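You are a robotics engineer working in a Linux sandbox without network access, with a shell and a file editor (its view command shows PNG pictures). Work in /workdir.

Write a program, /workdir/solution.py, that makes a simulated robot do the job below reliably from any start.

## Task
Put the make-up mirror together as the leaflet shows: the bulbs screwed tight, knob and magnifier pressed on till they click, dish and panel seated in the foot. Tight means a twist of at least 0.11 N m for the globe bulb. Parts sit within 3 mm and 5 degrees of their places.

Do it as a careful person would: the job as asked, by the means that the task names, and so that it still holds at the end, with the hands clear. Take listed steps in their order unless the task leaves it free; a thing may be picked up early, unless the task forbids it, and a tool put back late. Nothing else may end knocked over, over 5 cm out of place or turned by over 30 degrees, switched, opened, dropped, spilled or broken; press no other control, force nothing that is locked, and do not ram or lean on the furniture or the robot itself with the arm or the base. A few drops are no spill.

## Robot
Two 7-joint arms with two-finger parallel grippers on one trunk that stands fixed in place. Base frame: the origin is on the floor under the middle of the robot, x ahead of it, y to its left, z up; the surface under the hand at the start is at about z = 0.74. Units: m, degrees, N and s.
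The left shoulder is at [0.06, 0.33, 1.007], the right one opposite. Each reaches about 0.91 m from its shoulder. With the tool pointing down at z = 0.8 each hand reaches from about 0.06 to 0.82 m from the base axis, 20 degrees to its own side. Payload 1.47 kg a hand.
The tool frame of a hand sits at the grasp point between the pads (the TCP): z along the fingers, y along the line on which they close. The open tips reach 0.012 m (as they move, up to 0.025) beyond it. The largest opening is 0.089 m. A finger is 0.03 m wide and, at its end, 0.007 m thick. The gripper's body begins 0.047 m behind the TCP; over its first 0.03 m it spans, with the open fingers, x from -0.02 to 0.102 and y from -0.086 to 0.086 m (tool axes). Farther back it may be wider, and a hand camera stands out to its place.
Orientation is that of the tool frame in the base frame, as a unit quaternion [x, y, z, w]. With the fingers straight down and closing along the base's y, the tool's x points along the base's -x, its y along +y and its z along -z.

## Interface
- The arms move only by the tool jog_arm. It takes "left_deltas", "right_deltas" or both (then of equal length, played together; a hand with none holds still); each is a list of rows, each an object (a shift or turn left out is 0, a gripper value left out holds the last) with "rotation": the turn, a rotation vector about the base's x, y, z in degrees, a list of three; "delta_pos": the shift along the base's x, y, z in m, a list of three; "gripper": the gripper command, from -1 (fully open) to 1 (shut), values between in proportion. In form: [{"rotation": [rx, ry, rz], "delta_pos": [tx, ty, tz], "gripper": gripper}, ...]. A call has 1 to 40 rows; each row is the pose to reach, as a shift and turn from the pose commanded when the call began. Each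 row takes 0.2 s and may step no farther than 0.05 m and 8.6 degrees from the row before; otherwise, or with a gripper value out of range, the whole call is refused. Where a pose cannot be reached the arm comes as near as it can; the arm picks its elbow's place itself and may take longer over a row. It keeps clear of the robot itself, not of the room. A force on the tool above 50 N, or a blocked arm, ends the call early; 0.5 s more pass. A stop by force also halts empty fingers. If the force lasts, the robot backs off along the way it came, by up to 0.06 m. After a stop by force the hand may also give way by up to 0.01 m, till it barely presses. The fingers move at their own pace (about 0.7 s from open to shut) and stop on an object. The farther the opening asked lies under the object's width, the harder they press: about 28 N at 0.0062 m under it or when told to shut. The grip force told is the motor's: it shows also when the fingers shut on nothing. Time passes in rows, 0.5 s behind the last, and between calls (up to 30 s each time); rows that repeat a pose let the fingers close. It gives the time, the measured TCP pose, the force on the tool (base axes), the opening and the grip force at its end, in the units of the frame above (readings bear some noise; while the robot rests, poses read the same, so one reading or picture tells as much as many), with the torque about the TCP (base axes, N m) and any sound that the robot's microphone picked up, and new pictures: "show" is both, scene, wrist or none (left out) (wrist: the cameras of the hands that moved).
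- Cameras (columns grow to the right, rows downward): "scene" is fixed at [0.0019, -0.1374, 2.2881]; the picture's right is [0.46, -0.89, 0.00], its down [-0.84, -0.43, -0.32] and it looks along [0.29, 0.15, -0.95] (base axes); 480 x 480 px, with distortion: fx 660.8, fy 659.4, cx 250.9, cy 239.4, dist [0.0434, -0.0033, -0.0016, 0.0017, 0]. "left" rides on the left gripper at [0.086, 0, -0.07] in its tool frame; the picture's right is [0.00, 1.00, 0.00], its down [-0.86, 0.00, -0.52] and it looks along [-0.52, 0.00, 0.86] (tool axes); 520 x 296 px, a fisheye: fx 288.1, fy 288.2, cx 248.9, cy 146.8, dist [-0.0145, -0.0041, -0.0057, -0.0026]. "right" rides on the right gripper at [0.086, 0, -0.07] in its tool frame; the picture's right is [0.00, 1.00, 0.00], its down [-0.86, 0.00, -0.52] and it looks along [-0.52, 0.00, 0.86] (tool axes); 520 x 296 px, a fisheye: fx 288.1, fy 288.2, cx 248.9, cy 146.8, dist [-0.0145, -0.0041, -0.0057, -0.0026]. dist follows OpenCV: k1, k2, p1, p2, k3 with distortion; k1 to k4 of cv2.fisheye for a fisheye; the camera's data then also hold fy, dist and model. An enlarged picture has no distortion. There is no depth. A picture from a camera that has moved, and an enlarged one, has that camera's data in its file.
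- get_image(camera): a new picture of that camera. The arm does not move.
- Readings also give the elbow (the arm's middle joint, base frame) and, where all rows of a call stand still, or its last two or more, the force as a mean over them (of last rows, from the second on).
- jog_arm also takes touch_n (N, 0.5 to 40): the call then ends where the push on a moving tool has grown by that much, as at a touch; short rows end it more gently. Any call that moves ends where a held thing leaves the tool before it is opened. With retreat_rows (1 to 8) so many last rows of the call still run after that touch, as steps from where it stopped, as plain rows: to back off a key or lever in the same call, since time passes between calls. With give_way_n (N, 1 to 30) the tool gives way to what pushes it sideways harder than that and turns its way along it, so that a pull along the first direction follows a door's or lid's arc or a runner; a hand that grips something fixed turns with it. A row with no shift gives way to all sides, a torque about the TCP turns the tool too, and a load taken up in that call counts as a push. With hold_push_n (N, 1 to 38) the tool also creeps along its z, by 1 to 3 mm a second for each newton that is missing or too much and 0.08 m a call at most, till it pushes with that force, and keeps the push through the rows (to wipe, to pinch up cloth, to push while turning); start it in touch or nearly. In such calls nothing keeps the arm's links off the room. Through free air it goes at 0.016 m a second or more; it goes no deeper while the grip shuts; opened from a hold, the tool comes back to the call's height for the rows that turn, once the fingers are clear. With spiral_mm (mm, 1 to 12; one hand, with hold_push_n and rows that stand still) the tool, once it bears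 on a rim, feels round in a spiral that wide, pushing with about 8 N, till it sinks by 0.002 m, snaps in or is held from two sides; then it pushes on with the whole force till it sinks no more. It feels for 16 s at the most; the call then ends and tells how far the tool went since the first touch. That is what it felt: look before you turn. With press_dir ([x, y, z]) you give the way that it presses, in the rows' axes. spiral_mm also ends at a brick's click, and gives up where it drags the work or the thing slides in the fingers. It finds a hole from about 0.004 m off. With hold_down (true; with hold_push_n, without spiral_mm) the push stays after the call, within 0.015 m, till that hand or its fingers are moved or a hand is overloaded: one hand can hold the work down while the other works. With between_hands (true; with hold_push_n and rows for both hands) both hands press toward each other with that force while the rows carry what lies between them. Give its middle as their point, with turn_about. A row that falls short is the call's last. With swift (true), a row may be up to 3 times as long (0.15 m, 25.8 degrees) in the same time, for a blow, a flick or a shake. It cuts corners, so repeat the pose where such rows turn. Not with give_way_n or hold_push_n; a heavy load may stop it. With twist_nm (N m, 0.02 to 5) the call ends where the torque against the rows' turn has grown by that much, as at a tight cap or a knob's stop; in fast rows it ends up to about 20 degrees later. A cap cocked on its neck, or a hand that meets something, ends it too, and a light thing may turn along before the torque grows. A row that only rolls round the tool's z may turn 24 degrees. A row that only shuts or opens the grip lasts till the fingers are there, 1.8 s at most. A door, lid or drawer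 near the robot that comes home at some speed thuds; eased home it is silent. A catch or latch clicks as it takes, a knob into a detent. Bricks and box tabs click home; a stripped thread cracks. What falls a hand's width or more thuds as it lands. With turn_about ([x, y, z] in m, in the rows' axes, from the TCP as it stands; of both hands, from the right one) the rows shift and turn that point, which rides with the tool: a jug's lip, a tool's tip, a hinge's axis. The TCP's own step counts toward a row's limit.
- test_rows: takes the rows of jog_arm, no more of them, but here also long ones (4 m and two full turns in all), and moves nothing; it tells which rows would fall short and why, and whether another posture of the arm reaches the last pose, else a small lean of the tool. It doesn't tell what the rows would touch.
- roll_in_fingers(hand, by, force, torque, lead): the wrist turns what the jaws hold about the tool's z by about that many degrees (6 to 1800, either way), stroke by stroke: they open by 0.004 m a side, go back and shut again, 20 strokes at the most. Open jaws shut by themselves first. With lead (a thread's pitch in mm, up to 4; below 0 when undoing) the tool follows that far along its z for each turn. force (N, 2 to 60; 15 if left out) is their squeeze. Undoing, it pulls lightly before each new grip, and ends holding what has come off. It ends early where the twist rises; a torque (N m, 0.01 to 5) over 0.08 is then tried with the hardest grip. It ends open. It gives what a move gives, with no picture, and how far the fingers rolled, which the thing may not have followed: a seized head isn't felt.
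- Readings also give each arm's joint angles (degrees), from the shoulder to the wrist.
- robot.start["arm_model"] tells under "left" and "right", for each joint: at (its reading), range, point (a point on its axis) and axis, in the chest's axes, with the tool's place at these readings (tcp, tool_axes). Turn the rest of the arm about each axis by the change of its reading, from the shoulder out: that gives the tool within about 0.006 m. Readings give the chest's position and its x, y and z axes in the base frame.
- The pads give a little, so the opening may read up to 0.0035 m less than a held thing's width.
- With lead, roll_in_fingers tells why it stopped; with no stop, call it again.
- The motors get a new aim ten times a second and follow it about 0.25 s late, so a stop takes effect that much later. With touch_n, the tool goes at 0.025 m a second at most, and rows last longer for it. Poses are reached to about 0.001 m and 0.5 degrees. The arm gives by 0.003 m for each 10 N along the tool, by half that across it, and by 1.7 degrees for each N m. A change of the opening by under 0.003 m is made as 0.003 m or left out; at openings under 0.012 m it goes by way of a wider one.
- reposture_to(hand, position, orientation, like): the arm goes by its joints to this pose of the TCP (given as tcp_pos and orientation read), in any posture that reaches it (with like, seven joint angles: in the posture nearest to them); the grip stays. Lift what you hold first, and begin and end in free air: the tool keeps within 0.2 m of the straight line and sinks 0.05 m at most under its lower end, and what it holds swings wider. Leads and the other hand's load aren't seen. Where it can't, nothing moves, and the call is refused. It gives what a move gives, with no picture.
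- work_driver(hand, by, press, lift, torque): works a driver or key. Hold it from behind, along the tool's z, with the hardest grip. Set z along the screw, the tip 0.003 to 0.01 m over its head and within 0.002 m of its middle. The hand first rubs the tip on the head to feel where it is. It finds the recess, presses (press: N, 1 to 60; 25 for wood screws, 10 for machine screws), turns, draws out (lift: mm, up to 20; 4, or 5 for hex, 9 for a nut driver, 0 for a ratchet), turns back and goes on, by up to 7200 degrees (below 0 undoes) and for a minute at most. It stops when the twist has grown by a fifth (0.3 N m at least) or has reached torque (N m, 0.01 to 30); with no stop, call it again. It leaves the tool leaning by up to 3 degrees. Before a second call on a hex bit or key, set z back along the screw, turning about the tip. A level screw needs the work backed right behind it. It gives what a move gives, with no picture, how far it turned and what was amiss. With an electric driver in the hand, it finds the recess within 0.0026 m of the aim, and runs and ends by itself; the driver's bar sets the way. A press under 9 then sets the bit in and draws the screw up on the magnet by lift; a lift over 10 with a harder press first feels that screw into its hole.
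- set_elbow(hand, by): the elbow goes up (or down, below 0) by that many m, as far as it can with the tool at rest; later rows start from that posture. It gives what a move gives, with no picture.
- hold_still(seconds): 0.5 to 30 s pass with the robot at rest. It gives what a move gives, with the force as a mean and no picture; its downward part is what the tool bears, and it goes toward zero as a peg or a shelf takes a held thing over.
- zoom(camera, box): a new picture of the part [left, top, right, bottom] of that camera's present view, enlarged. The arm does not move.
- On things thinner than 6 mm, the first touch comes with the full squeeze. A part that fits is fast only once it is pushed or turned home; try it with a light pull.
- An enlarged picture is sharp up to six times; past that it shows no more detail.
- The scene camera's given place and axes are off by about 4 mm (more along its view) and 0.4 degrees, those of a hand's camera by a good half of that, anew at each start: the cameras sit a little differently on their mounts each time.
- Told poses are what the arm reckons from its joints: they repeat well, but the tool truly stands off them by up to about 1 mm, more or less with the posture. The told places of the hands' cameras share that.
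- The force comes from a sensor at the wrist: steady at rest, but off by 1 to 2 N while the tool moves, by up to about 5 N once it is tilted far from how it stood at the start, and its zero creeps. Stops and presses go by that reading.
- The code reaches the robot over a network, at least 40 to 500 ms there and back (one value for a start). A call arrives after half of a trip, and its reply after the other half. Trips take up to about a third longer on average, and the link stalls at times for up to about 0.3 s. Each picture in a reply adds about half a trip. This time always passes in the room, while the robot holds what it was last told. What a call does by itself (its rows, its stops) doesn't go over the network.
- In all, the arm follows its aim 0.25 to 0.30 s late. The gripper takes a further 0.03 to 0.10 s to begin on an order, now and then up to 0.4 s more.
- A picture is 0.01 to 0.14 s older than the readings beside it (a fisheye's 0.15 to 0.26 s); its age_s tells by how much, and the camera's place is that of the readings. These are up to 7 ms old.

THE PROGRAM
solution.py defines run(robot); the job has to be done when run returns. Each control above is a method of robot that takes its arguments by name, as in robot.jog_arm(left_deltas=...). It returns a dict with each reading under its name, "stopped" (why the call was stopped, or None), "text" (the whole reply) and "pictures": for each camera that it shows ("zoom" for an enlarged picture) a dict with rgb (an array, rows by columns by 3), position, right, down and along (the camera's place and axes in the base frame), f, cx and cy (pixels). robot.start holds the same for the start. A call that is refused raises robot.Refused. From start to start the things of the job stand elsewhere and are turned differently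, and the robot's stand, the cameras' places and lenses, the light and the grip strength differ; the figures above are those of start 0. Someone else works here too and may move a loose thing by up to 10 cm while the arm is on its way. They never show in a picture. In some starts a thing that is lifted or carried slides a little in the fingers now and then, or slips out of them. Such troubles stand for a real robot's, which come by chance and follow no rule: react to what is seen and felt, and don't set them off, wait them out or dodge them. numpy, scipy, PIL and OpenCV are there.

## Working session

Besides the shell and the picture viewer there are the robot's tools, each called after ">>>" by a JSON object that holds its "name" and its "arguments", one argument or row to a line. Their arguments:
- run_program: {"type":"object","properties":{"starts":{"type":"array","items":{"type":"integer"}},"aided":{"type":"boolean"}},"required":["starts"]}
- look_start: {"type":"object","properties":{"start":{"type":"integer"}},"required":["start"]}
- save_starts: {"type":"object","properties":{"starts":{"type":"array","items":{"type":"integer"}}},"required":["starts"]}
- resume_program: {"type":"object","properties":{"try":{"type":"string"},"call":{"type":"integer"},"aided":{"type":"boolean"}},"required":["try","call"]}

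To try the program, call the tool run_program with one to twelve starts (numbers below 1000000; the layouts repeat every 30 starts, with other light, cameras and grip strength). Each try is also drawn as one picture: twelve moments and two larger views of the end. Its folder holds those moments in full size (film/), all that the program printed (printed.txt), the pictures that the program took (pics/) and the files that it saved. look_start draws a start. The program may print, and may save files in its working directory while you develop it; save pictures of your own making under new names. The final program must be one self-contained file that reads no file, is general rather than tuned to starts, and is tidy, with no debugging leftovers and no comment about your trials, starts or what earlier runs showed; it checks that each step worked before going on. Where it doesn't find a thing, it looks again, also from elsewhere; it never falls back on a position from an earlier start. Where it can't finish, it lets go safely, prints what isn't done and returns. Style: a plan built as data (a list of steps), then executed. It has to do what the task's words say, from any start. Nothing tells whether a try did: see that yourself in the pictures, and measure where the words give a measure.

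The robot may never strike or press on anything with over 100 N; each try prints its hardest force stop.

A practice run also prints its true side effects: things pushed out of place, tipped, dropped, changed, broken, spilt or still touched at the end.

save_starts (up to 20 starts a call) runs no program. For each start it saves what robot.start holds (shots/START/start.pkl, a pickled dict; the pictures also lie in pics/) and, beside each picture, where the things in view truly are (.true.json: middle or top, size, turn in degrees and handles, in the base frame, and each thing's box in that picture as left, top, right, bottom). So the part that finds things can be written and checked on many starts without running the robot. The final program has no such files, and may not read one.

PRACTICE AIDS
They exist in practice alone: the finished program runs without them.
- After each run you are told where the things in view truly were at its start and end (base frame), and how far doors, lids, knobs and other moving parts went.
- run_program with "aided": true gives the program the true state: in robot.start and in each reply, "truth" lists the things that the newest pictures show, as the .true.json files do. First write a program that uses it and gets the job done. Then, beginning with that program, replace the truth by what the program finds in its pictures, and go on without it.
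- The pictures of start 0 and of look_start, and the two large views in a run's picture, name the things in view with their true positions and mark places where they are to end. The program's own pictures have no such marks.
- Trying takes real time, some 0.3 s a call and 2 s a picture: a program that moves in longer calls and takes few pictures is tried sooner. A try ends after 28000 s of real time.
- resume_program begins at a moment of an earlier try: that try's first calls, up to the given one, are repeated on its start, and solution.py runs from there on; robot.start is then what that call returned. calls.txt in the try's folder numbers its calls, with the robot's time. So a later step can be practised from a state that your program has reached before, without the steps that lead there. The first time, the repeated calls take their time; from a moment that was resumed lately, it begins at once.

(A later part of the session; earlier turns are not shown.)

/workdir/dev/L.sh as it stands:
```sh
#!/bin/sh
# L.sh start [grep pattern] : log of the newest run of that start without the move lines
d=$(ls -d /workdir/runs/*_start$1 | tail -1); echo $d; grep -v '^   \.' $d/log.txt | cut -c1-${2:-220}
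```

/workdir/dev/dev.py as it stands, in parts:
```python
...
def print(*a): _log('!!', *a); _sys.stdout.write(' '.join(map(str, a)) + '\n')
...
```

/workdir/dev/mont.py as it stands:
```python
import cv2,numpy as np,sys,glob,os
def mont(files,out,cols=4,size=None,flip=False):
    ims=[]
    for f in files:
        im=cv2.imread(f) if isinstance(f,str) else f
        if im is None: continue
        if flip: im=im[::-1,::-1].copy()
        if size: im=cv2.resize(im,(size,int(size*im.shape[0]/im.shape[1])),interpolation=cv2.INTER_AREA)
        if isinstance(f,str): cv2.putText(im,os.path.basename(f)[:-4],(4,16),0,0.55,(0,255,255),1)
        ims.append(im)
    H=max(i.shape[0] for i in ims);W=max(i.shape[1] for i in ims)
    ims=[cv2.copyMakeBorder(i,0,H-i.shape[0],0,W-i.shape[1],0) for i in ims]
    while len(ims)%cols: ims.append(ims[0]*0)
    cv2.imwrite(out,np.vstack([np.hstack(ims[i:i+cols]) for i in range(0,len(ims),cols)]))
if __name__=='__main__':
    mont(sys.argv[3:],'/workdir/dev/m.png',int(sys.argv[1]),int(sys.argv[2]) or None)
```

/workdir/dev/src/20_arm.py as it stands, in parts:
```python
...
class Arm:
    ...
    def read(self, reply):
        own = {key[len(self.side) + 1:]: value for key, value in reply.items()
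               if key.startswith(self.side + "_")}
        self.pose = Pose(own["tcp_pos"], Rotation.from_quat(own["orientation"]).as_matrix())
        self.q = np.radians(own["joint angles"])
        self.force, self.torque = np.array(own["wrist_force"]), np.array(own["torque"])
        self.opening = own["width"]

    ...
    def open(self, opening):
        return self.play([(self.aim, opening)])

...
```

>>> {"name": "run_program", "arguments": {
  "starts": [2,3,5,7,8,9,10,11,12,13]
}}

```text
start 2: the program ran to its end; ended at 1619 s after 910 calls; force stops 0; side effects: none; picture: runs/028_start2/film.png
truly, at the start (base frame, m): mirror foot middle [0.415, 0.155, 0.762], turned 173.0 degrees; mirror panel middle [0.425, 0.371, 0.782], turned -92.0 degrees; pink ring dish middle [0.543, -0.112, 0.752], turned 103.0 degrees; globe bulb middle [0.325, -0.035, 0.771], turned 87.0 degrees; globe bulb middle [0.387, -0.038, 0.771], turned 87.0 degrees; globe bulb middle [0.449, -0.042, 0.771], turned 87.0 degrees; globe bulb middle [0.357, -0.171, 0.76], turned -80.0 degrees; globe bulb middle [0.334, -0.273, 0.756], turned 136.0 degrees; globe bulb middle [0.383, -0.096, 0.771], turned -109.0 degrees; dimmer knob middle [0.302, -0.162, 0.752], turned 87.0 degrees; round magnifier middle [0.446, -0.17, 0.751], turned 87.0 degrees; blue parts tray middle [0.383, -0.11, 0.749], turned -93.0 degrees; mirror leaflet middle [0.715, 0.177, 0.873], turned -96.0 degrees; foam mirror rest middle [0.439, 0.37, 0.755], turned -92.0 degrees
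truly, at the end (base frame, m): mirror foot middle [0.52, 0.142, 0.762], turned -89.0 degrees; mirror panel middle [0.531, 0.143, 0.882], turned -89.0 degrees; pink ring dish middle [0.49, 0.178, 0.78], turned 91.0 degrees; globe bulb middle [0.51, 0.228, 0.976], turned 91.0 degrees; globe bulb middle [0.512, 0.056, 0.976], turned 91.0 degrees; globe bulb middle [0.51, 0.228, 0.896], turned 91.0 degrees; globe bulb middle [0.51, 0.228, 0.816], turned 91.0 degrees; globe bulb middle [0.512, 0.056, 0.816], turned -89.0 degrees; globe bulb middle [0.512, 0.056, 0.896], turned -89.0 degrees; dimmer knob middle [0.491, 0.106, 0.785], turned 116.0 degrees; round magnifier middle [0.518, 0.117, 0.826], turned 91.0 degrees; foam mirror rest middle [0.438, 0.37, 0.755], turned -92.0 degrees; blue parts tray middle [0.383, -0.11, 0.749], turned -93.0 degrees
screw in bulb 6: the bulb is not where it was
The mirror is put together.

start 3: the program ran to its end; ended at 1305 s after 834 calls; force stops 0; side effects: none; picture: runs/028_start3/film.png
truly, at the start (base frame, m): mirror foot middle [0.46, 0.117, 0.762], turned -131.0 degrees; mirror panel middle [0.535, 0.366, 0.782], turned -87.0 degrees; pink ring dish middle [0.606, -0.258, 0.752], turned -158.0 degrees; globe bulb middle [0.436, -0.053, 0.771], turned 90.0 degrees; globe bulb middle [0.498, -0.053, 0.771], turned 90.0 degrees; globe bulb middle [0.56, -0.053, 0.771], turned 90.0 degrees; globe bulb middle [0.637, -0.18, 0.756], turned 96.0 degrees; globe bulb middle [0.568, -0.154, 0.76], turned 158.0 degrees; globe bulb middle [0.47, -0.184, 0.76], turned -8.0 degrees; dimmer knob middle [0.42, -0.181, 0.752], turned 90.0 degrees; round magnifier middle [0.48, -0.296, 0.747], turned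 15.0 degrees; blue parts tray middle [0.498, -0.125, 0.749], turned -90.0 degrees; mirror leaflet middle [0.82, 0.099, 0.873], turned -98.0 degrees
truly, at the end (base frame, m): mirror foot middle [0.576, 0.139, 0.762], turned -80.0 degrees; mirror panel middle [0.586, 0.141, 0.882], turned -80.0 degrees; pink ring dish middle [0.541, 0.169, 0.78], turned -80.0 degrees; globe bulb middle [0.553, 0.223, 0.896], turned 100.0 degrees; globe bulb middle [0.581, 0.053, 0.976], turned 100.0 degrees; globe bulb middle [0.553, 0.223, 0.976], turned -81.0 degrees; globe bulb middle [0.637, -0.18, 0.756], turned 96.0 degrees; globe bulb middle [0.581, 0.053, 0.896], turned -80.0 degrees; globe bulb middle [0.553, 0.223, 0.816], turned -80.0 degrees; dimmer knob middle [0.553, 0.099, 0.785], turned 99.0 degrees; round magnifier middle [0.48, -0.296, 0.747], turned 15.0 degrees; blue parts tray middle [0.498, -0.125, 0.749], turned -90.0 degrees; foam mirror rest middle [0.549, 0.366, 0.755], turned -87.0 degrees
screw in bulb 5: the bulb is not where it was
screw in bulb 6: there is no room to grip the bulb
screw in bulb 6: there is no room to grip the bulb
screw in bulb 6: there is no room to grip the bulb
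screw in bulb 6: there is no room to grip the bulb
screw in bulb 6: there is no room to grip the bulb
screw in bulb 6: there is no room to grip the bulb
screw in bulb 6: there is no room to grip the bulb
screw in bulb 6: there is no room to grip the bulb
Not done: screw in bulb 6; put the magnifier on its peg; press the magnifier till it clicks

start 5: the program ran to its end; ended at 452 s after 284 calls; force stops 0; side effects: none; picture: runs/028_start5/film.png
truly, at the start (base frame, m): mirror foot middle [0.482, -0.005, 0.762], turned 20.0 degrees; mirror panel middle [0.502, 0.262, 0.782], turned -73.0 degrees; pink ring dish middle [0.646, -0.195, 0.752], turned -32.0 degrees; globe bulb middle [0.436, -0.153, 0.771], turned 90.0 degrees; globe bulb middle [0.498, -0.153, 0.771], turned 90.0 degrees; globe bulb middle [0.56, -0.153, 0.771], turned 90.0 degrees; globe bulb middle [0.472, -0.251, 0.76], turned -37.0 degrees; globe bulb middle [0.492, -0.376, 0.754], turned -99.0 degrees; globe bulb middle [0.41, -0.383, 0.754], turned -93.0 degrees; dimmer knob middle [0.42, -0.281, 0.752], turned 90.0 degrees; round magnifier middle [0.554, -0.409, 0.747], turned 92.0 degrees; blue parts tray middle [0.498, -0.225, 0.749], turned -90.0 degrees; foam mirror rest middle [0.515, 0.266, 0.755], turned -73.0 degrees; mirror leaflet middle [0.834, -0.016, 0.873], turned -103.0 degrees
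truly, at the end (base frame, m): mirror foot middle [0.482, -0.005, 0.762], turned 20.0 degrees; mirror panel middle [0.502, 0.262, 0.782], turned -73.0 degrees; pink ring dish middle [0.646, -0.195, 0.752], turned -32.0 degrees; globe bulb middle [0.436, -0.153, 0.771], turned 90.0 degrees; globe bulb middle [0.498, -0.153, 0.771], turned 90.0 degrees; globe bulb middle [0.56, -0.153, 0.771], turned 90.0 degrees; globe bulb middle [0.472, -0.251, 0.76], turned -37.0 degrees; globe bulb middle [0.492, -0.376, 0.754], turned -99.0 degrees; globe bulb middle [0.41, -0.383, 0.754], turned -93.0 degrees; dimmer knob middle [0.42, -0.281, 0.752], turned 90.0 degrees; round magnifier middle [0.554, -0.409, 0.747], turned 92.0 degrees; blue parts tray middle [0.498, -0.225, 0.749], turned -90.0 degrees
find the parts: not found: magnifier
find the parts: not found: magnifier
find the parts: not found: magnifier
find the parts: not found: magnifier
find the parts: not found: magnifier
find the parts: not found: magnifier
find the parts: not found: magnifier
find the parts: not found: magnifier
Not done: find the parts; stand the foot facing the robot; put the knob on its shaft; press the knob till it clicks; seat the dish; seat the panel; steady the mirror; screw in bulb 1; screw in bulb 2; screw in bulb 3; screw in bulb 4; screw in bulb 5; screw in bulb 6; put the magnifier on its peg; press the magnifier till it clicks

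start 7: the program ran to its end; ended at 109 s after 66 calls; force stops 0; side effects: none; picture: runs/028_start7/film.png
truly, at the start (base frame, m): mirror foot middle [0.612, 0.186, 0.762], turned 2.0 degrees; mirror panel middle [0.508, 0.398, 0.782], turned -96.0 degrees; pink ring dish middle [0.565, -0.158, 0.756], turned -39.0 degrees; globe bulb middle [0.474, -0.042, 0.771], turned 94.0 degrees; globe bulb middle [0.536, -0.037, 0.771], turned 94.0 degrees; globe bulb middle [0.597, -0.032, 0.771], turned 94.0 degrees; globe bulb middle [0.478, -0.099, 0.771], turned 94.0 degrees; globe bulb middle [0.59, -0.274, 0.756], turned -100.0 degrees; globe bulb middle [0.634, -0.142, 0.76], turned 117.0 degrees; dimmer knob middle [0.468, -0.171, 0.752], turned 94.0 degrees; round magnifier middle [0.504, -0.29, 0.747], turned -26.0 degrees; foam mirror rest middle [0.522, 0.397, 0.755], turned -96.0 degrees; blue parts tray middle [0.541, -0.109, 0.749], turned -86.0 degrees
truly, at the end (base frame, m): mirror foot middle [0.612, 0.186, 0.762], turned 2.0 degrees; mirror panel middle [0.508, 0.398, 0.782], turned -96.0 degrees; pink ring dish middle [0.565, -0.158, 0.756], turned -39.0 degrees; globe bulb middle [0.474, -0.042, 0.771], turned 94.0 degrees; globe bulb middle [0.536, -0.037, 0.771], turned 94.0 degrees; globe bulb middle [0.597, -0.032, 0.771], turned 94.0 degrees; globe bulb middle [0.478, -0.099, 0.771], turned 94.0 degrees; globe bulb middle [0.59, -0.274, 0.756], turned -100.0 degrees; globe bulb middle [0.634, -0.142, 0.76], turned 117.0 degrees; dimmer knob middle [0.468, -0.171, 0.752], turned 94.0 degrees; round magnifier middle [0.504, -0.29, 0.747], turned -26.0 degrees; blue parts tray middle [0.541, -0.109, 0.749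], turned -86.0 degrees
stand the foot facing the robot: the right hand has no room
stand the foot facing the robot: the right hand has no room
stand the foot facing the robot: the right hand has no room
stand the foot facing the robot: the right hand has no room
stand the foot facing the robot: the right hand has no room
stand the foot facing the robot: the right hand has no room
stand the foot facing the robot: the right hand has no room
stand the foot facing the robot: the right hand has no room
Not done: stand the foot facing the robot; put the knob on its shaft; press the knob till it clicks; seat the dish; seat the panel; steady the mirror; screw in bulb 1; screw in bulb 2; screw in bulb 3; screw in bulb 4; screw in bulb 5; screw in bulb 6; put the magnifier on its peg; press the magnifier till it clicks

start 8: the program ran to its end; ended at 1389 s after 849 calls; force stops 0; side effects: none; picture: runs/028_start8/film.png
truly, at the start (base frame, m): mirror foot middle [0.392, 0.128, 0.762], turned -132.0 degrees; mirror panel middle [0.425, 0.43, 0.782], turned -76.0 degrees; pink ring dish middle [0.386, -0.181, 0.756], turned 0.0 degrees; globe bulb middle [0.336, -0.053, 0.771], turned 90.0 degrees; globe bulb middle [0.398, -0.053, 0.771], turned 90.0 degrees; globe bulb middle [0.46, -0.053, 0.771], turned 90.0 degrees; globe bulb middle [0.491, -0.272, 0.756], turned 36.0 degrees; globe bulb middle [0.398, -0.11, 0.771], turned 90.0 degrees; globe bulb middle [0.46, -0.11, 0.771], turned 90.0 degrees; dimmer knob middle [0.32, -0.181, 0.752], turned 90.0 degrees; round magnifier middle [0.544, -0.14, 0.747], turned -13.0 degrees; mirror leaflet middle [0.722, 0.193, 0.873], turned -83.0 degrees; blue parts tray middle [0.398, -0.125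, 0.749], turned -90.0 degrees; foam mirror rest middle [0.438, 0.434, 0.755], turned -76.0 degrees
truly, at the end (base frame, m): mirror foot middle [0.534, 0.166, 0.762], turned -80.0 degrees; mirror panel middle [0.544, 0.168, 0.882], turned -80.0 degrees; pink ring dish middle [0.498, 0.195, 0.78], turned 100.0 degrees; globe bulb middle [0.51, 0.249, 0.976], turned 100.0 degrees; globe bulb middle [0.51, 0.249, 0.896], turned 100.0 degrees; globe bulb middle [0.54, 0.08, 0.976], turned 100.0 degrees; globe bulb middle [0.54, 0.08, 0.816], turned 100.0 degrees; globe bulb middle [0.54, 0.08, 0.896], turned 100.0 degrees; globe bulb middle [0.51, 0.249, 0.816], turned 100.0 degrees; dimmer knob middle [0.511, 0.125, 0.785], turned 101.0 degrees; round magnifier middle [0.536, 0.14, 0.826], turned 100.0 degrees; foam mirror rest middle [0.438, 0.434, 0.755], turned -76.0 degrees; blue parts tray middle [0.397, -0.125, 0.749], turned -90.0 degrees
The mirror is put together.

start 9: the program ran to its end; ended at 1532 s after 957 calls; force stops 0; side effects: none; picture: runs/028_start9/film.png
truly, at the start (base frame, m): mirror foot middle [0.369, 0.09, 0.762], turned -85.0 degrees; mirror panel middle [0.367, 0.348, 0.782], turned -91.0 degrees; pink ring dish middle [0.418, -0.365, 0.752], turned -116.0 degrees; globe bulb middle [0.336, -0.103, 0.771], turned 90.0 degrees; globe bulb middle [0.398, -0.103, 0.771], turned 90.0 degrees; globe bulb middle [0.46, -0.103, 0.771], turned 90.0 degrees; globe bulb middle [0.539, -0.255, 0.756], turned -131.0 degrees; globe bulb middle [0.514, -0.324, 0.756], turned 12.0 degrees; globe bulb middle [0.396, -0.311, 0.754], turned -109.0 degrees; dimmer knob middle [0.32, -0.231, 0.752], turned 90.0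 degrees; round magnifier middle [0.41, -0.224, 0.751], turned 97.0 degrees; mirror leaflet middle [0.708, 0.012, 0.873], turned -83.0 degrees; blue parts tray middle [0.398, -0.175, 0.749], turned -90.0 degrees
truly, at the end (base frame, m): mirror foot middle [0.523, 0.105, 0.762], turned -79.0 degrees; mirror panel middle [0.533, 0.107, 0.882], turned -79.0 degrees; pink ring dish middle [0.486, 0.134, 0.78], turned -79.0 degrees; globe bulb middle [0.497, 0.188, 0.976], turned -79.0 degrees; globe bulb middle [0.53, 0.019, 0.976], turned 101.0 degrees; globe bulb middle [0.497, 0.188, 0.896], turned 101.0 degrees; globe bulb middle [0.53, 0.019, 0.816], turned 101.0 degrees; globe bulb middle [0.497, 0.188, 0.816], turned 101.0 degrees; globe bulb middle [0.53, 0.019, 0.896], turned 101.0 degrees; dimmer knob middle [0.501, 0.064, 0.785], turned 73.0 degrees; round magnifier middle [0.525, 0.079, 0.826], turned -79.0 degrees; blue parts tray middle [0.399, -0.172, 0.749], turned -90.0 degrees; foam mirror rest middle [0.381, 0.348, 0.755], turned -91.0 degrees
The mirror is put together.

start 10: the program ran to its end; ended at 1059 s after 649 calls; force stops 0; side effects: none; picture: runs/028_start10/film.png
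truly, at the start (base frame, m): mirror foot middle [0.476, 0.074, 0.762], turned 153.0 degrees; mirror panel middle [0.516, 0.335, 0.782], turned -87.0 degrees; pink ring dish middle [0.509, -0.231, 0.756], turned 44.0 degrees; globe bulb middle [0.436, -0.103, 0.771], turned 90.0 degrees; globe bulb middle [0.498, -0.103, 0.771], turned 90.0 degrees; globe bulb middle [0.56, -0.103, 0.771], turned 90.0 degrees; globe bulb middle [0.436, -0.16, 0.771], turned 90.0 degrees; globe bulb middle [0.568, -0.224, 0.758], turned 157.0 degrees; globe bulb middle [0.636, -0.171, 0.756], turned -97.0 degrees; dimmer knob middle [0.42, -0.231, 0.752], turned 90.0 degrees; round magnifier middle [0.572, -0.344, 0.747], turned -140.0 degrees; blue parts tray middle [0.498, -0.175, 0.749], turned -90.0 degrees
truly, at the end (base frame, m): mirror foot middle [0.561, 0.1, 0.762], turned -80.0 degrees; mirror panel middle [0.572, 0.102, 0.882], turned -80.0 degrees; pink ring dish middle [0.526, 0.13, 0.78], turned 100.0 degrees; globe bulb middle [0.567, 0.014, 0.976], turned 100.0 degrees; globe bulb middle [0.538, 0.184, 0.976], turned -80.0 degrees; globe bulb middle [0.538, 0.184, 0.896], turned 100.0 degrees; globe bulb middle [0.567, 0.014, 0.896], turned 100.0 degrees; globe bulb middle [0.464, -0.382, 0.754], turned 157.0 degrees; globe bulb middle [0.636, -0.171, 0.756], turned -97.0 degrees; dimmer knob middle [0.538, 0.06, 0.785], turned 100.0 degrees; round magnifier middle [0.572, -0.344, 0.747], turned -140.0 degrees; blue parts tray middle [0.498, -0.175, 0.749], turned -90.0 degrees; foam mirror rest middle [0.529, 0.335, 0.755], turned -87.0 degrees
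screw in bulb 5: there is no room to grip the bulb
screw in bulb 5: there is no room to grip the bulb
screw in bulb 5: there is no room to grip the bulb
screw in bulb 5: there is no room to grip the bulb
screw in bulb 5: there is no room to grip the bulb
screw in bulb 5: there is no room to grip the bulb
screw in bulb 5: there is no room to grip the bulb
screw in bulb 5: there is no room to grip the bulb
Not done: screw in bulb 5; screw in bulb 6; put the magnifier on its peg; press the magnifier till it clicks

start 11: the program ran to its end; ended at 1476 s after 940 calls; force stops 0; side effects: none; picture: runs/028_start11/film.png
truly, at the start (base frame, m): mirror foot middle [0.489, 0.15, 0.762], turned 24.0 degrees; mirror panel middle [0.442, 0.394, 0.782], turned -85.0 degrees; pink ring dish middle [0.601, -0.272, 0.752], turned 62.0 degrees; globe bulb middle [0.436, -0.053, 0.771], turned 90.0 degrees; globe bulb middle [0.498, -0.053, 0.771], turned 90.0 degrees; globe bulb middle [0.56, -0.053, 0.771], turned 90.0 degrees; globe bulb middle [0.436, -0.11, 0.771], turned 90.0 degrees; globe bulb middle [0.474, -0.183, 0.76], turned -166.0 degrees; globe bulb middle [0.548, -0.27, 0.754], turned -71.0 degrees; dimmer knob middle [0.42, -0.181, 0.752], turned 90.0 degrees; round magnifier middle [0.641, -0.141, 0.747], turned 73.0 degrees; blue parts tray middle [0.498, -0.125, 0.749], turned -90.0 degrees; foam mirror rest middle [0.456, 0.395, 0.755], turned -85.0 degrees
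truly, at the end (base frame, m): mirror foot middle [0.56, 0.16, 0.762], turned -79.0 degrees; mirror panel middle [0.57, 0.163, 0.882], turned -79.0 degrees; pink ring dish middle [0.524, 0.19, 0.78], turned 102.0 degrees; globe bulb middle [0.534, 0.243, 0.896], turned 101.0 degrees; globe bulb middle [0.534, 0.243, 0.976], turned 101.0 degrees; globe bulb middle [0.568, 0.075, 0.976], turned 101.0 degrees; globe bulb middle [0.568, 0.075, 0.896], turned 101.0 degrees; globe bulb middle [0.534, 0.243, 0.816], turned 101.0 degrees; globe bulb middle [0.568, 0.075, 0.816], turned 101.0 degrees; dimmer knob middle [0.538, 0.119, 0.785], turned 102.0 degrees; round magnifier middle [0.563, 0.135, 0.826], turned 101.0 degrees; foam mirror rest middle [0.456, 0.395, 0.755], turned -85.0 degrees; blue parts tray middle [0.497, -0.125, 0.749], turned -90.0 degrees
seat the dish: the bulb is not where it was
screw in bulb 5: the bulb is not where it was
The mirror is put together.

start 12: the program ran to its end; ended at 1797 s after 989 calls; force stops 0; side effects: none; picture: runs/028_start12/film.png
truly, at the start (base frame, m): mirror foot middle [0.549, 0.16, 0.762], turned 159.0 degrees; mirror panel middle [0.528, 0.42, 0.782], turned -82.0 degrees; pink ring dish middle [0.497, -0.299, 0.752], turned -116.0 degrees; globe bulb middle [0.473, -0.046, 0.771], turned 91.0 degrees; globe bulb middle [0.535, -0.045, 0.771], turned 91.0 degrees; globe bulb middle [0.597, -0.044, 0.771], turned 91.0 degrees; globe bulb middle [0.474, -0.103, 0.771], turned 91.0 degrees; globe bulb middle [0.691, -0.17, 0.756], turned -45.0 degrees; globe bulb middle [0.587, -0.17, 0.76], turned -179.0 degrees; dimmer knob middle [0.46, -0.174, 0.752], turned 91.0 degrees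; round magnifier middle [0.574, -0.278, 0.747], turned 114.0 degrees; blue parts tray middle [0.536, -0.117, 0.749], turned -89.0 degrees
truly, at the end (base frame, m): mirror foot middle [0.552, 0.188, 0.762], turned -69.0 degrees; mirror panel middle [0.561, 0.192, 0.882], turned -69.0 degrees; pink ring dish middle [0.511, 0.21, 0.78], turned -69.0 degrees; globe bulb middle [0.512, 0.266, 0.896], turned 111.0 degrees; globe bulb middle [0.574, 0.105, 0.976], turned 111.0 degrees; globe bulb middle [0.512, 0.266, 0.976], turned -69.0 degrees; globe bulb middle [0.574, 0.105, 0.896], turned 111.0 degrees; globe bulb middle [0.512, 0.266, 0.816], turned 111.0 degrees; globe bulb middle [0.574, 0.105, 0.816], turned 111.0 degrees; dimmer knob middle [0.537, 0.144, 0.785], turned 113.0 degrees; round magnifier middle [0.558, 0.163, 0.826], turned -69.0 degrees; foam mirror rest middle [0.542, 0.423, 0.755], turned -82.0 degrees; blue parts tray middle [0.536, -0.117, 0.749], turned -89.0 degrees
screw in bulb 6: the bulb is not where it was
screw in bulb 6: the bulb is not where it was
The mirror is put together.

start 13: the program ran to its end; ended at 228 s after 124 calls; force stops 0; side effects: none; picture: runs/028_start13/film.png
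truly, at the start (base frame, m): mirror foot middle [0.428, 0.143, 0.762], turned 173.0 degrees; mirror panel middle [0.37, 0.377, 0.782], turned -77.0 degrees; pink ring dish middle [0.452, -0.306, 0.752], turned 123.0 degrees; globe bulb middle [0.321, -0.043, 0.771], turned 92.0 degrees; globe bulb middle [0.383, -0.04, 0.771], turned 92.0 degrees; globe bulb middle [0.445, -0.037, 0.771], turned 92.0 degrees; globe bulb middle [0.337, -0.279, 0.756], turned -49.0 degrees; globe bulb middle [0.386, -0.097, 0.771], turned 92.0 degrees; globe bulb middle [0.379, -0.165, 0.76], turned -166.0 degrees; dimmer knob middle [0.311, -0.171, 0.752], turned 92.0 degrees; round magnifier middle [0.537, -0.089, 0.747], turned -94.0 degrees; mirror leaflet middle [0.711, 0.129, 0.873], turned -88.0 degrees; blue parts tray middle [0.386, -0.112, 0.749], turned -88.0 degrees
truly, at the end (base frame, m): mirror foot middle [0.428, 0.143, 0.762], turned 173.0 degrees; mirror panel middle [0.37, 0.377, 0.782], turned -77.0 degrees; pink ring dish middle [0.452, -0.306, 0.752], turned 123.0 degrees; globe bulb middle [0.321, -0.043, 0.771], turned 92.0 degrees; globe bulb middle [0.383, -0.04, 0.771], turned 92.0 degrees; globe bulb middle [0.445, -0.037, 0.771], turned 92.0 degrees; globe bulb middle [0.337, -0.279, 0.756], turned -49.0 degrees; globe bulb middle [0.386, -0.097, 0.771], turned 92.0 degrees; globe bulb middle [0.379, -0.165, 0.76], turned -166.0 degrees; dimmer knob middle [0.311, -0.171, 0.752], turned 92.0 degrees; round magnifier middle [0.537, -0.089, 0.747], turned -94.0 degrees; blue parts tray middle [0.386, -0.112, 0.749], turned -88.0 degrees
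stand the foot facing the robot: the foot is not where it was
stand the foot facing the robot: the foot is not where it was
stand the foot facing the robot: the foot is not where it was
stand the foot facing the robot: the foot is not where it was
stand the foot facing the robot: the foot is not where it was
stand the foot facing the robot: the foot is not where it was
stand the foot facing the robot: the foot is not where it was
stand the foot facing the robot: the foot is not where it was
Not done: stand the foot facing the robot; put the knob on its shaft; press the knob till it clicks; seat the dish; seat the panel; steady the mirror; screw in bulb 1; screw in bulb 2; screw in bulb 3; screw in bulb 4; screw in bulb 5; screw in bulb 6; put the magnifier on its peg; press the magnifier till it clicks
```

```bash
cd /workdir/dev; ./L.sh 3 190 | sed -n '/step 12/,$p' | head -20; ./L.sh 10 190 | sed -n '/step 11/,$p' | head -24; ./L.sh 13 190 | sed -n '/step 1 /,$p' | head -8;  ./L.sh 7 190 | sed -n '/step 0 /,$p' | head -16
```

```text
== step 12 screw in bulb 6 at call 710 1154s real 1546
  rate aim_camera 96 options cost 1.6 0.4s [0.91 0.03 -0.41] [0.41 -0.07 0.91]
  look  #715 bulb [0.6384 -0.1874 0.7565] d [0.0 0.2 0.0] rot [-0.12 0.99 0.03] m [0.74 0.73 0.74 0.80 0.80 0.80] seen [1.00]
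  rate take 0 options cost inf 0.1s
  rate take 0 options cost inf 0.1s
  rate aim_camera 96 options cost 0.5 0.0s [0.91 0.04 -0.41] [0.41 -0.08 0.91]
  look  #719 bulb [0.6385 -0.1874 0.7565] d [0.1 -0.0 0.0] rot [-0.12 0.99 0.03] m [0.74 0.72 0.74 0.83 0.83 0.83] seen [1.00]
  rate take 144 options cost inf 0.1s
  rate take 144 options cost inf 0.1s
!! screw in bulb 6: there is no room to grip the bulb
  rate aim_camera 48 options cost 1.2 0.2s [0.83 0.45 -0.32] [0.55 -0.67 0.49]
  rate aim_camera 48 options cost 1.2 0.2s [0.40 0.60 -0.69] [-0.89 0.45 -0.12]
  measure  #728 panel [0.5829 0.1416 0.8954] d [0.6 0.7 -1.0] rot [-0.1 0.2 -0.1] m [0.81 0.81 0.81 0.25 0.29] seen [0.51]
  rate aim_camera 96 options cost 0.9 0.1s [0.21 0.46 -0.86] [-0.76 0.63 0.16]
  look  #732 bulb [0.6377 -0.1870 0.7565] d [-0.7 0.5 0.0] rot [-0.14 0.99 0.05] m [0.26 0.73 0.75 0.83 0.83 0.83] seen [1.00]
  rate take 0 options cost inf 0.1s
  rate take 0 options cost inf 0.1s
  rate aim_camera 96 options cost 0.1 0.1s [0.21 0.47 -0.86] [-0.76 0.63 0.16]
  look  #736 bulb [0.6377 -0.1869 0.7565] d [-0.1 0.0 -0.0] rot [-0.12 0.99 0.03] m [0.74 0.71 0.72 0.82 0.82 0.83] seen [1.00]
  rate take 144 options cost inf 0.0s
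== step 11 screw in bulb 5 at call 500 852s real 1098
  rate aim_camera 96 options cost 0.8 0.2s [0.91 -0.04 -0.41] [0.41 0.09 0.91]
  look  #505 bulb [0.6385 -0.1640 0.7565] d [2.7 -0.2 0.0] rot [-0.14 -0.99 0.03] m [0.67 0.23 0.67 0.67 0.76 0.76] seen [1.00]
  rate take 0 options cost inf 0.1s
  rate take 0 options cost inf 0.1s
  rate aim_camera 96 options cost 0.0 0.1s [0.91 -0.04 -0.41] [0.41 0.09 0.91]
  look  #509 bulb [0.6384 -0.1637 0.7565] d [-0.1 0.4 0.0] rot [-0.14 -0.99 0.03] m [0.67 0.23 0.67 0.67 0.75 0.76] seen [1.00]
  rate take 144 options cost inf 0.1s
  rate take 144 options cost inf 0.1s
  rate take 144 options cost 2.6 0.3s [-0.00 -0.00 -1.00] [-0.67 -0.75 0.00]
  look  #515 bulb [0.5708 -0.2190 0.7605] d [-1.3 0.8 -0.0] rot [-0.45 -0.84 -0.29] m [0.56 0.15 0.57 0.56 0.71 0.59] seen [1.00]
  measure  #523 bulb [0.5731 -0.2188 0.8233] d [-1.6 -0.3 0.8] rot [-0.44 -0.83 -0.33] m [0.84 0.83 0.83 0.78 0.76 0.82] seen [0.94]
  rate lay_down 309 options cost 0.5 0.4s [-0.02 -0.03 -1.00] [-0.67 -0.75 0.04]
  rate take 144 options cost inf 0.0s
  rate take 144 options cost inf 0.0s
!! screw in bulb 5: there is no room to grip the bulb
  rate aim_camera 48 options cost 0.8 0.1s [-0.09 0.72 -0.69] [-0.97 -0.23 -0.11]
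  rate aim_camera 48 options cost 1.1 0.2s [0.30 0.72 -0.63] [-0.93 0.37 -0.02]
  measure  #538 panel [0.5663 0.1026 0.8952] d [-1.1 0.8 -1.5] rot [-0.1 0.3 0.0] m [0.78 0.78 0.24 0.22 0.25] seen [0.53]
  rate aim_camera 96 options cost 1.0 0.2s [0.51 0.45 -0.74] [-0.25 0.90 0.37]
  look  #542 bulb [0.6379 -0.1630 0.7565] d [-0.5 0.6 -0.0] rot [-0.15 -0.99 0.04] m [0.68 0.23 0.67 0.68 0.75 0.75] seen [1.00]
  rate take 0 options cost inf 0.2s
  rate take 0 options cost inf 0.2s
  rate aim_camera 96 options cost 0.1 0.1s [0.51 0.44 -0.74] [-0.25 0.90 0.36]
== step 1 stand the foot facing the robot at call 25 16s real 41
  look  #30 foot [0.4282 0.1420 0.7740] d [-1.1 -0.9 0.0] rot [-0.0 0.0 0.3] m [0.78 0.78] seen [0.95]
  look FAIL #33 foot [0.4282 0.1420 0.7740] d [0.0 0.0 0.0] rot [0.0 0.0 0.0] m [0.74 0.74] seen [0.88]
!! stand the foot facing the robot: the foot is not where it was
  stock 1s wall -0.513 foot [0.429 0.141 0.774] 173
  look  #43 foot [0.4307 0.1418 0.7740] d [1.8 0.9 0.0] rot [-0.0 -0.0 -0.0] m [0.85 0.85] seen [0.95]
  look FAIL #46 foot [0.4307 0.1418 0.7740] d [0.0 0.0 0.0] rot [0.0 0.0 0.0] m [0.54 0.54] seen [0.88]
!! stand the foot facing the robot: the foot is not where it was
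== step 0 find the parts at call 0 0s real 0
  stock 3s wall -0.500 panel [0.520 0.396 0.788] -96
  look  #21 bulb [0.4739 -0.0423 0.7795] d [-1.7 -2.2 6.0] rot [-0.00 -0.00 -1.00] m [0.93 0.93] seen [1.00]
  look  #22 bulb [0.5355 -0.0377 0.7795] d [-3.3 -2.6 6.0] rot [-0.00 -0.00 -1.00] m [0.86 0.88] seen [1.00]
  look  #23 bulb [0.5912 -0.2671 0.7565] d [0.3 0.9 -0.0] rot [-0.20 -0.98 0.03] m [0.71 0.71 0.71 0.73 0.79 0.79] seen [1.00]
  look FAIL #24 bulb [0.6431 -0.1430 0.7605] d [0.0 0.0 0.0] rot [-0.00 -0.00 -1.00] m [0.32 0.37] seen [1.00]
  look  #25 knob [0.4678 -0.1710 0.7610] d [0.5 0.2 0.0] rot [0.00 -0.00 1.00] m [0.69 0.69] seen [1.00]
  look  #26 dish [0.5649 -0.1586 0.7680] d [-1.4 0.6 -0.0] rot [-0.0 -0.0 -3.8] m [0.69 0.70] seen [1.00]
  look  #27 magnifier [0.5044 -0.2903 0.7540] d [0.4 0.4 0.0] rot [-0.00 0.00 1.00] m [0.89 0.89] seen [1.00]
  stock 15s wall -0.500 tray [0.538 -0.110 0.757] 5 bulb [0.478 -0.099 0.780] -180 bulb [0.474 -0.042 0.780] -180 bulb [0.536 -0.038 0.780] -180 bulb [0.591 -0.267 0.756] -101 knob [0.468 -0
  stock 1s wall -0.500 foot [0.611 0.186 0.774] 2 leaflet [0.753 0.172 0.740] -89
  look FAIL #34 bulb [0.6385 -0.1433 0.7605] d [0.0 0.0 0.0] rot [-0.00 -0.00 -1.00] m [0.33 0.32] seen [1.00]
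  stock 2s wall -0.500 bulb [0.598 -0.033 0.780] -180
  stock 0s wall -0.500
  stock 0s wall -0.500
  stock 0s wall -0.500
```

```bash
cd /workdir/dev; R=../runs; python3 mont.py 4 450 $R/028_start3/v0715* $R/028_start10/v0505* $R/028_start7/v0024* $R/028_start7/v0034* $R/028_start13/v0030* $R/028_start13/v0033* $R/028_start13/v0043* $R/028_start13/v0046*
```

```text
(no output)
```

View /workdir/dev/m.png

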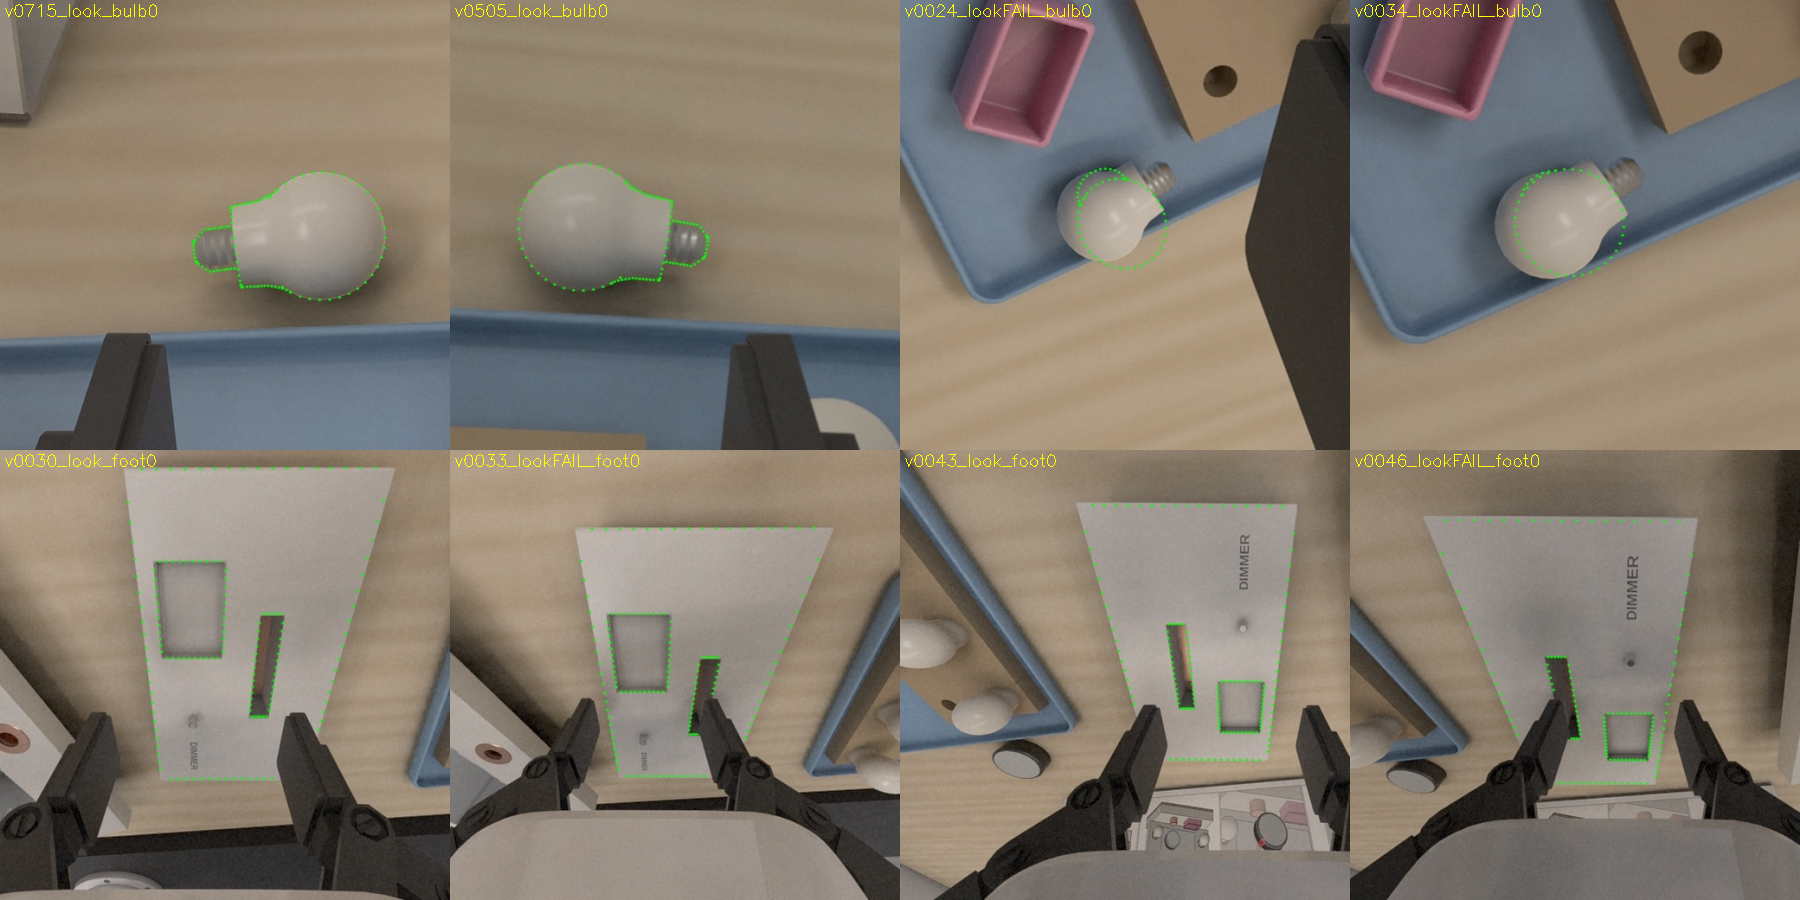

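```bash
cd /workdir/runs; python3 - <<'EOF'
import re,glob,collections
for f in sorted(glob.glob('028*/log.txt')):
    o=[]
    L=open(f).read().split('\n')
    for i,l in enumerate(L):
        m=re.match(r'  insert (\w+) lead (\S+) short (\S+) lateral \[(.*)\] calls (\d+)',l)
        if m:
            n=int(m[5]); seg='\n'.join(L[i-n:i]); tag='S' if 'spiral' in seg else 'P' if 'hold_push' in seg else ''
            o.append(f"{m[1][:3]}{'H' if m[1]=='bulb' and m[2]!='0.004' else ''} {m[3]}{tag}")
    print(f[4:11],' | '.join(o))
EOF
grep -h "tight after" 028*/log.txt | awk '{printf "%s ",$3}'; echo; grep -h "insert \(knob\|dish\|magn\|panel\)" 028*/log.txt | sort | cut -c1-80
```

```text
start10 kno 1.3 | dis -2.2 | pan -2.1P | bul -1.6 | bul -1.3 | bul -2.3 | bul -1.5
start11 kno 1.3S | dis -1.2 | pan -1.9 | bul -0.8 | bul -1.3 | bul 0.5 | bul -1.1 | bulH -2.3 | bul -0.3 | bulH -2.8 | bul -0.8 | mag 3.2P
start12 kno 2.1P | dis -1.1S | pan -1.6P | bul -1.1 | bul 0.8 | bul 0.7 | bul -1.1 | bul -0.6 | bulH -2.3 | bul -1.4 | bulH -2.7 | bul -1.1 | mag 2.6P
start13 
start2/ kno 1.9 | dis -0.5S | pan -1.3P | bul -1.6 | bul -1.8 | bul -1.6 | bul -2.1 | bulH -2.7 | bul 0.3 | bulH -3.1 | bul 0.8 | mag 3.2P
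start3/ kno 2.0 | dis 2.4S | pan -0.7 | bul 1.2 | bul -0.5 | bul -0.0 | bulH -1.9 | bul -0.9 | bulH -2.8 | bul -1.0
start5/ 
start7/ 
start8/ kno 0.9 | dis -2.5S | pan -1.4P | bul -2.2 | bul -0.7 | bul -0.3 | bul -1.7 | bul 0.0 | bulH -2.7 | bul -1.1 | mag 2.8P
start9/ kno 2.1 | dis 2.5 | pan -1.5 | bul -0.4 | bul -1.2 | bul -0.9 | bul -4.5P | bul -1.2 | bulH -2.6 | bul 0.6 | bulH -3.1P | bul -0.7 | mag 3.2P
1059 963 1056 1047 1066 1067 1059 1051 1049 1013 1060 939 1040 1030 1019 982 1075 1070 1067 1074 1065 1046 1066 1069 1055 1040 1043 1066 1065 1055 1059 1053 1021 1064 1068 1062 1059 1037 1011 
  insert dish lead 0.006 short -0.5 lateral [-0.7 0.4 0.0] calls 5
  insert dish lead 0.006 short -1.1 lateral [-0.7 -0.5 0.0] calls 5
  insert dish lead 0.006 short -1.2 lateral [0.2 -0.6 0.0] calls 3
  insert dish lead 0.006 short -2.2 lateral [0.3 0.8 0.0] calls 3
  insert dish lead 0.006 short -2.5 lateral [-0.9 -0.8 0.0] calls 5
  insert dish lead 0.006 short 2.4 lateral [-1.6 -1.3 0.0] calls 5
  insert dish lead 0.006 short 2.5 lateral [-0.3 0.5 0.0] calls 3
  insert knob lead 0.008 short 0.9 lateral [0.3 -0.3 0.0] calls 3
  insert knob lead 0.008 short 1.3 lateral [-1.2 -1.1 0.0] calls 5
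  insert knob lead 0.008 short 1.3 lateral [0.5 0.1 0.0] calls 3
  insert knob lead 0.008 short 1.9 lateral [1.0 0.1 0.0] calls 3
  insert knob lead 0.008 short 2.0 lateral [0.5 -0.3 0.0] calls 3
  insert knob lead 0.008 short 2.1 lateral [0.6 -0.0 0.0] calls 2
  insert knob lead 0.008 short 2.1 lateral [0.7 -1.0 0.0] calls 7
  insert magnifier lead 0.007 short 2.6 lateral [0.1 -0.3 -0.1] calls 5
  insert magnifier lead 0.007 short 2.8 lateral [-0.1 0.6 0.4] calls 4
  insert magnifier lead 0.007 short 3.2 lateral [-0.0 0.1 -0.1] calls 4
  insert magnifier lead 0.007 short 3.2 lateral [0.0 -0.2 0.4] calls 5
  insert magnifier lead 0.007 short 3.2 lateral [0.0 0.3 0.6] calls 4
  insert panel lead 0.026 short -0.7 lateral [0.8 0.2 0.0] calls 3
  insert panel lead 0.026 short -1.3 lateral [1.2 0.0 0.0] calls 7
  insert panel lead 0.026 short -1.4 lateral [-0.3 -0.4 0.0] calls 6
  insert panel lead 0.026 short -1.5 lateral [0.1 0.0 0.0] calls 3
  insert panel lead 0.026 short -1.6 lateral [0.0 0.1 0.0] calls 5
  insert panel lead 0.026 short -1.9 lateral [0.7 0.0 0.0] calls 3
  insert panel lead 0.026 short -2.1 lateral [0.5 0.2 0.0] calls 5
```

```bash
cd /workdir/dev; ./L.sh 5 230 | head -20; ls ../runs/028_start5/pics | head -60 | tr '\n' ' '; grep -n get_image ../runs/028_start5/calls.txt | head -14 | tr '\n' ' '
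```

```text
/workdir/runs/028_start5
== step 0 find the parts at call 0 0s real 0
  stock 6s wall -0.575 panel [0.515 0.266 0.788] -73 leaflet [0.736 -0.044 0.740] -103
  look  #21 bulb [0.4657 -0.2463 0.7605] d [-0.1 0.5 -0.0] rot [0.76 -0.63 -0.15] m [0.77 0.77 0.77 0.76 0.86 0.87] seen [1.00]
  look  #22 bulb [0.5559 -0.4032 0.7565] d [2.2 -0.2 0.0] rot [0.46 -0.82 -0.35] m [0.42 0.59 0.59 0.48 0.44 0.44] seen [0.80]
  look  #23 bulb [0.4987 -0.3780 0.7565] d [1.1 0.5 -0.0] rot [-0.92 0.23 -0.31] m [0.66 0.32 0.66 0.66 0.63 0.62] seen [0.85]
  look  #24 knob [0.4195 -0.2814 0.7610] d [0.3 -0.1 0.0] rot [0.00 -0.00 1.00] m [0.46 0.46] seen [1.00]
  stock 10s wall -0.575 tray [0.497 -0.225 0.757] 0 foot [0.482 -0.005 0.774] 20 bulb [0.435 -0.154 0.780] -180 bulb [0.497 -0.153 0.780] -180 bulb [0.466 -0.246 0.760] -39 bulb [0.560 -0.154 0.780] -180 bulb [0.556 -0.403 0.757] 
  stock 0s wall -0.575
  stock 2s wall -0.575
  stock 2s wall -0.583
  stock 1s wall -0.583
  stock 0s wall -0.583
  look  #44 dish [0.6455 -0.1954 0.7640] d [-1.2 1.0 -0.0] rot [-0.0 0.0 1.1] m [0.53 0.61] seen [0.78]
  stock 2s wall -0.583 dish [0.645 -0.195 0.764] -33
  stock 0s wall -0.583
  stock 0s wall -0.583
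!! find the parts: not found: magnifier
  stock 0s wall -0.583
  stock 0s wall -0.583
000_left.json 000_left.png 000_right.json 000_right.png 000_scene.json 000_scene.png 005_zoom.json 005_zoom.png 008_zoom.json 008_zoom.png 009_zoom.json 009_zoom.png 010_left.json 010_left.png 011_left.json 011_left.png 017_zoom.json 017_zoom.png 021_zoom.json 021_zoom.png 022_zoom.json 022_zoom.png 023_right.json 023_right.png 024_right.json 024_right.png 025_zoom.json 025_zoom.png 026_zoom.json 026_zoom.png 027_zoom.json 027_zoom.png 029_zoom.json 029_zoom.png 032_left.json 032_left.png 036_right.json 036_right.png 041_right.json 041_right.png 045_right.json 045_right.png 049_left.json 049_left.png 053_right.json 053_right.png 054_zoom.json 054_zoom.png 057_right.json 057_right.png 061_right.json 061_right.png 068_left.json 068_left.png 072_right.json 072_right.png 075_left.json 075_left.png 079_right.json 079_right.png 9:9 10.9 s get_image 10:10 11.4 s get_image 19:19 28.6 s get_image 20:20 29.1 s get_image 27:27 37.4 s get_image 30:30 41.3 s get_image 34:34 49.2 s get_image 37:37 54.7 s get_image 40:40 61.9 s get_image 43:43 66.6 s get_image 47:47 71.5 s get_image 50:50 76.2 s get_image 55:55 87.5 s get_image 58:58 91.8 s get_image 
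```

```bash
cd /workdir/runs; for f in 028*/log.txt; do echo -n "${f:4:7} "; sed -n '/step 4/,/step 5/p' $f | grep -E "measure.*dish|insert" | sed -E 's/.* d (\[[^]]*\]) rot (\[[^]]*\]).*/\1 \2/; s/.*short/short/' | tr '\n' ' '; echo; done; cd /workdir/dev; R=../runs/028_start5; python3 mont.py 3 600 $R/pics/024_right.png $R/v0022* $R/v0023*
```

```text
start10 [-1.8 0.3 2.0] [-0.1 -1.4 -0.2] [0.0 -0.1 0.7] [-0.2 -0.1 -0.1] short -2.2 lateral [0.3 0.8 0.0] calls 3 
start11 [-1.8 -0.1 1.9] [0.2 -1.5 0.3] [-0.6 0.4 3.7] [-0.3 4.0 -0.5] short -1.2 lateral [0.2 -0.6 0.0] calls 3 
start12 [-1.7 0.1 1.7] [-0.2 -1.5 -0.5] [0.1 -0.0 -0.1] [-0.1 -0.0 0.0] short -1.1 lateral [-0.7 -0.5 0.0] calls 5 
start13 
start2/ [-0.7 -0.2 1.2] [-0.4 -1.7 0.1] [-0.1 -0.0 0.4] [0.1 -0.1 -0.2] short -0.5 lateral [-0.7 0.4 0.0] calls 5 
start3/ [0.0 1.0 -0.9] [-0.6 4.3 -0.6] [-0.1 -2.3 -0.0] [0.9 0.2 0.6] short 2.4 lateral [-1.6 -1.3 0.0] calls 5 
start5/ 
start7/ 
start8/ [-1.0 0.3 1.9] [0.3 -1.8 0.2] [0.2 -0.4 0.2] [-0.7 0.1 -0.6] short -2.5 lateral [-0.9 -0.8 0.0] calls 5 
start9/ [-1.7 0.8 1.4] [0.1 -1.8 0.1] [0.3 -0.1 0.4] [-0.5 0.2 -0.5] short 2.5 lateral [-0.3 0.5 0.0] calls 3 
```

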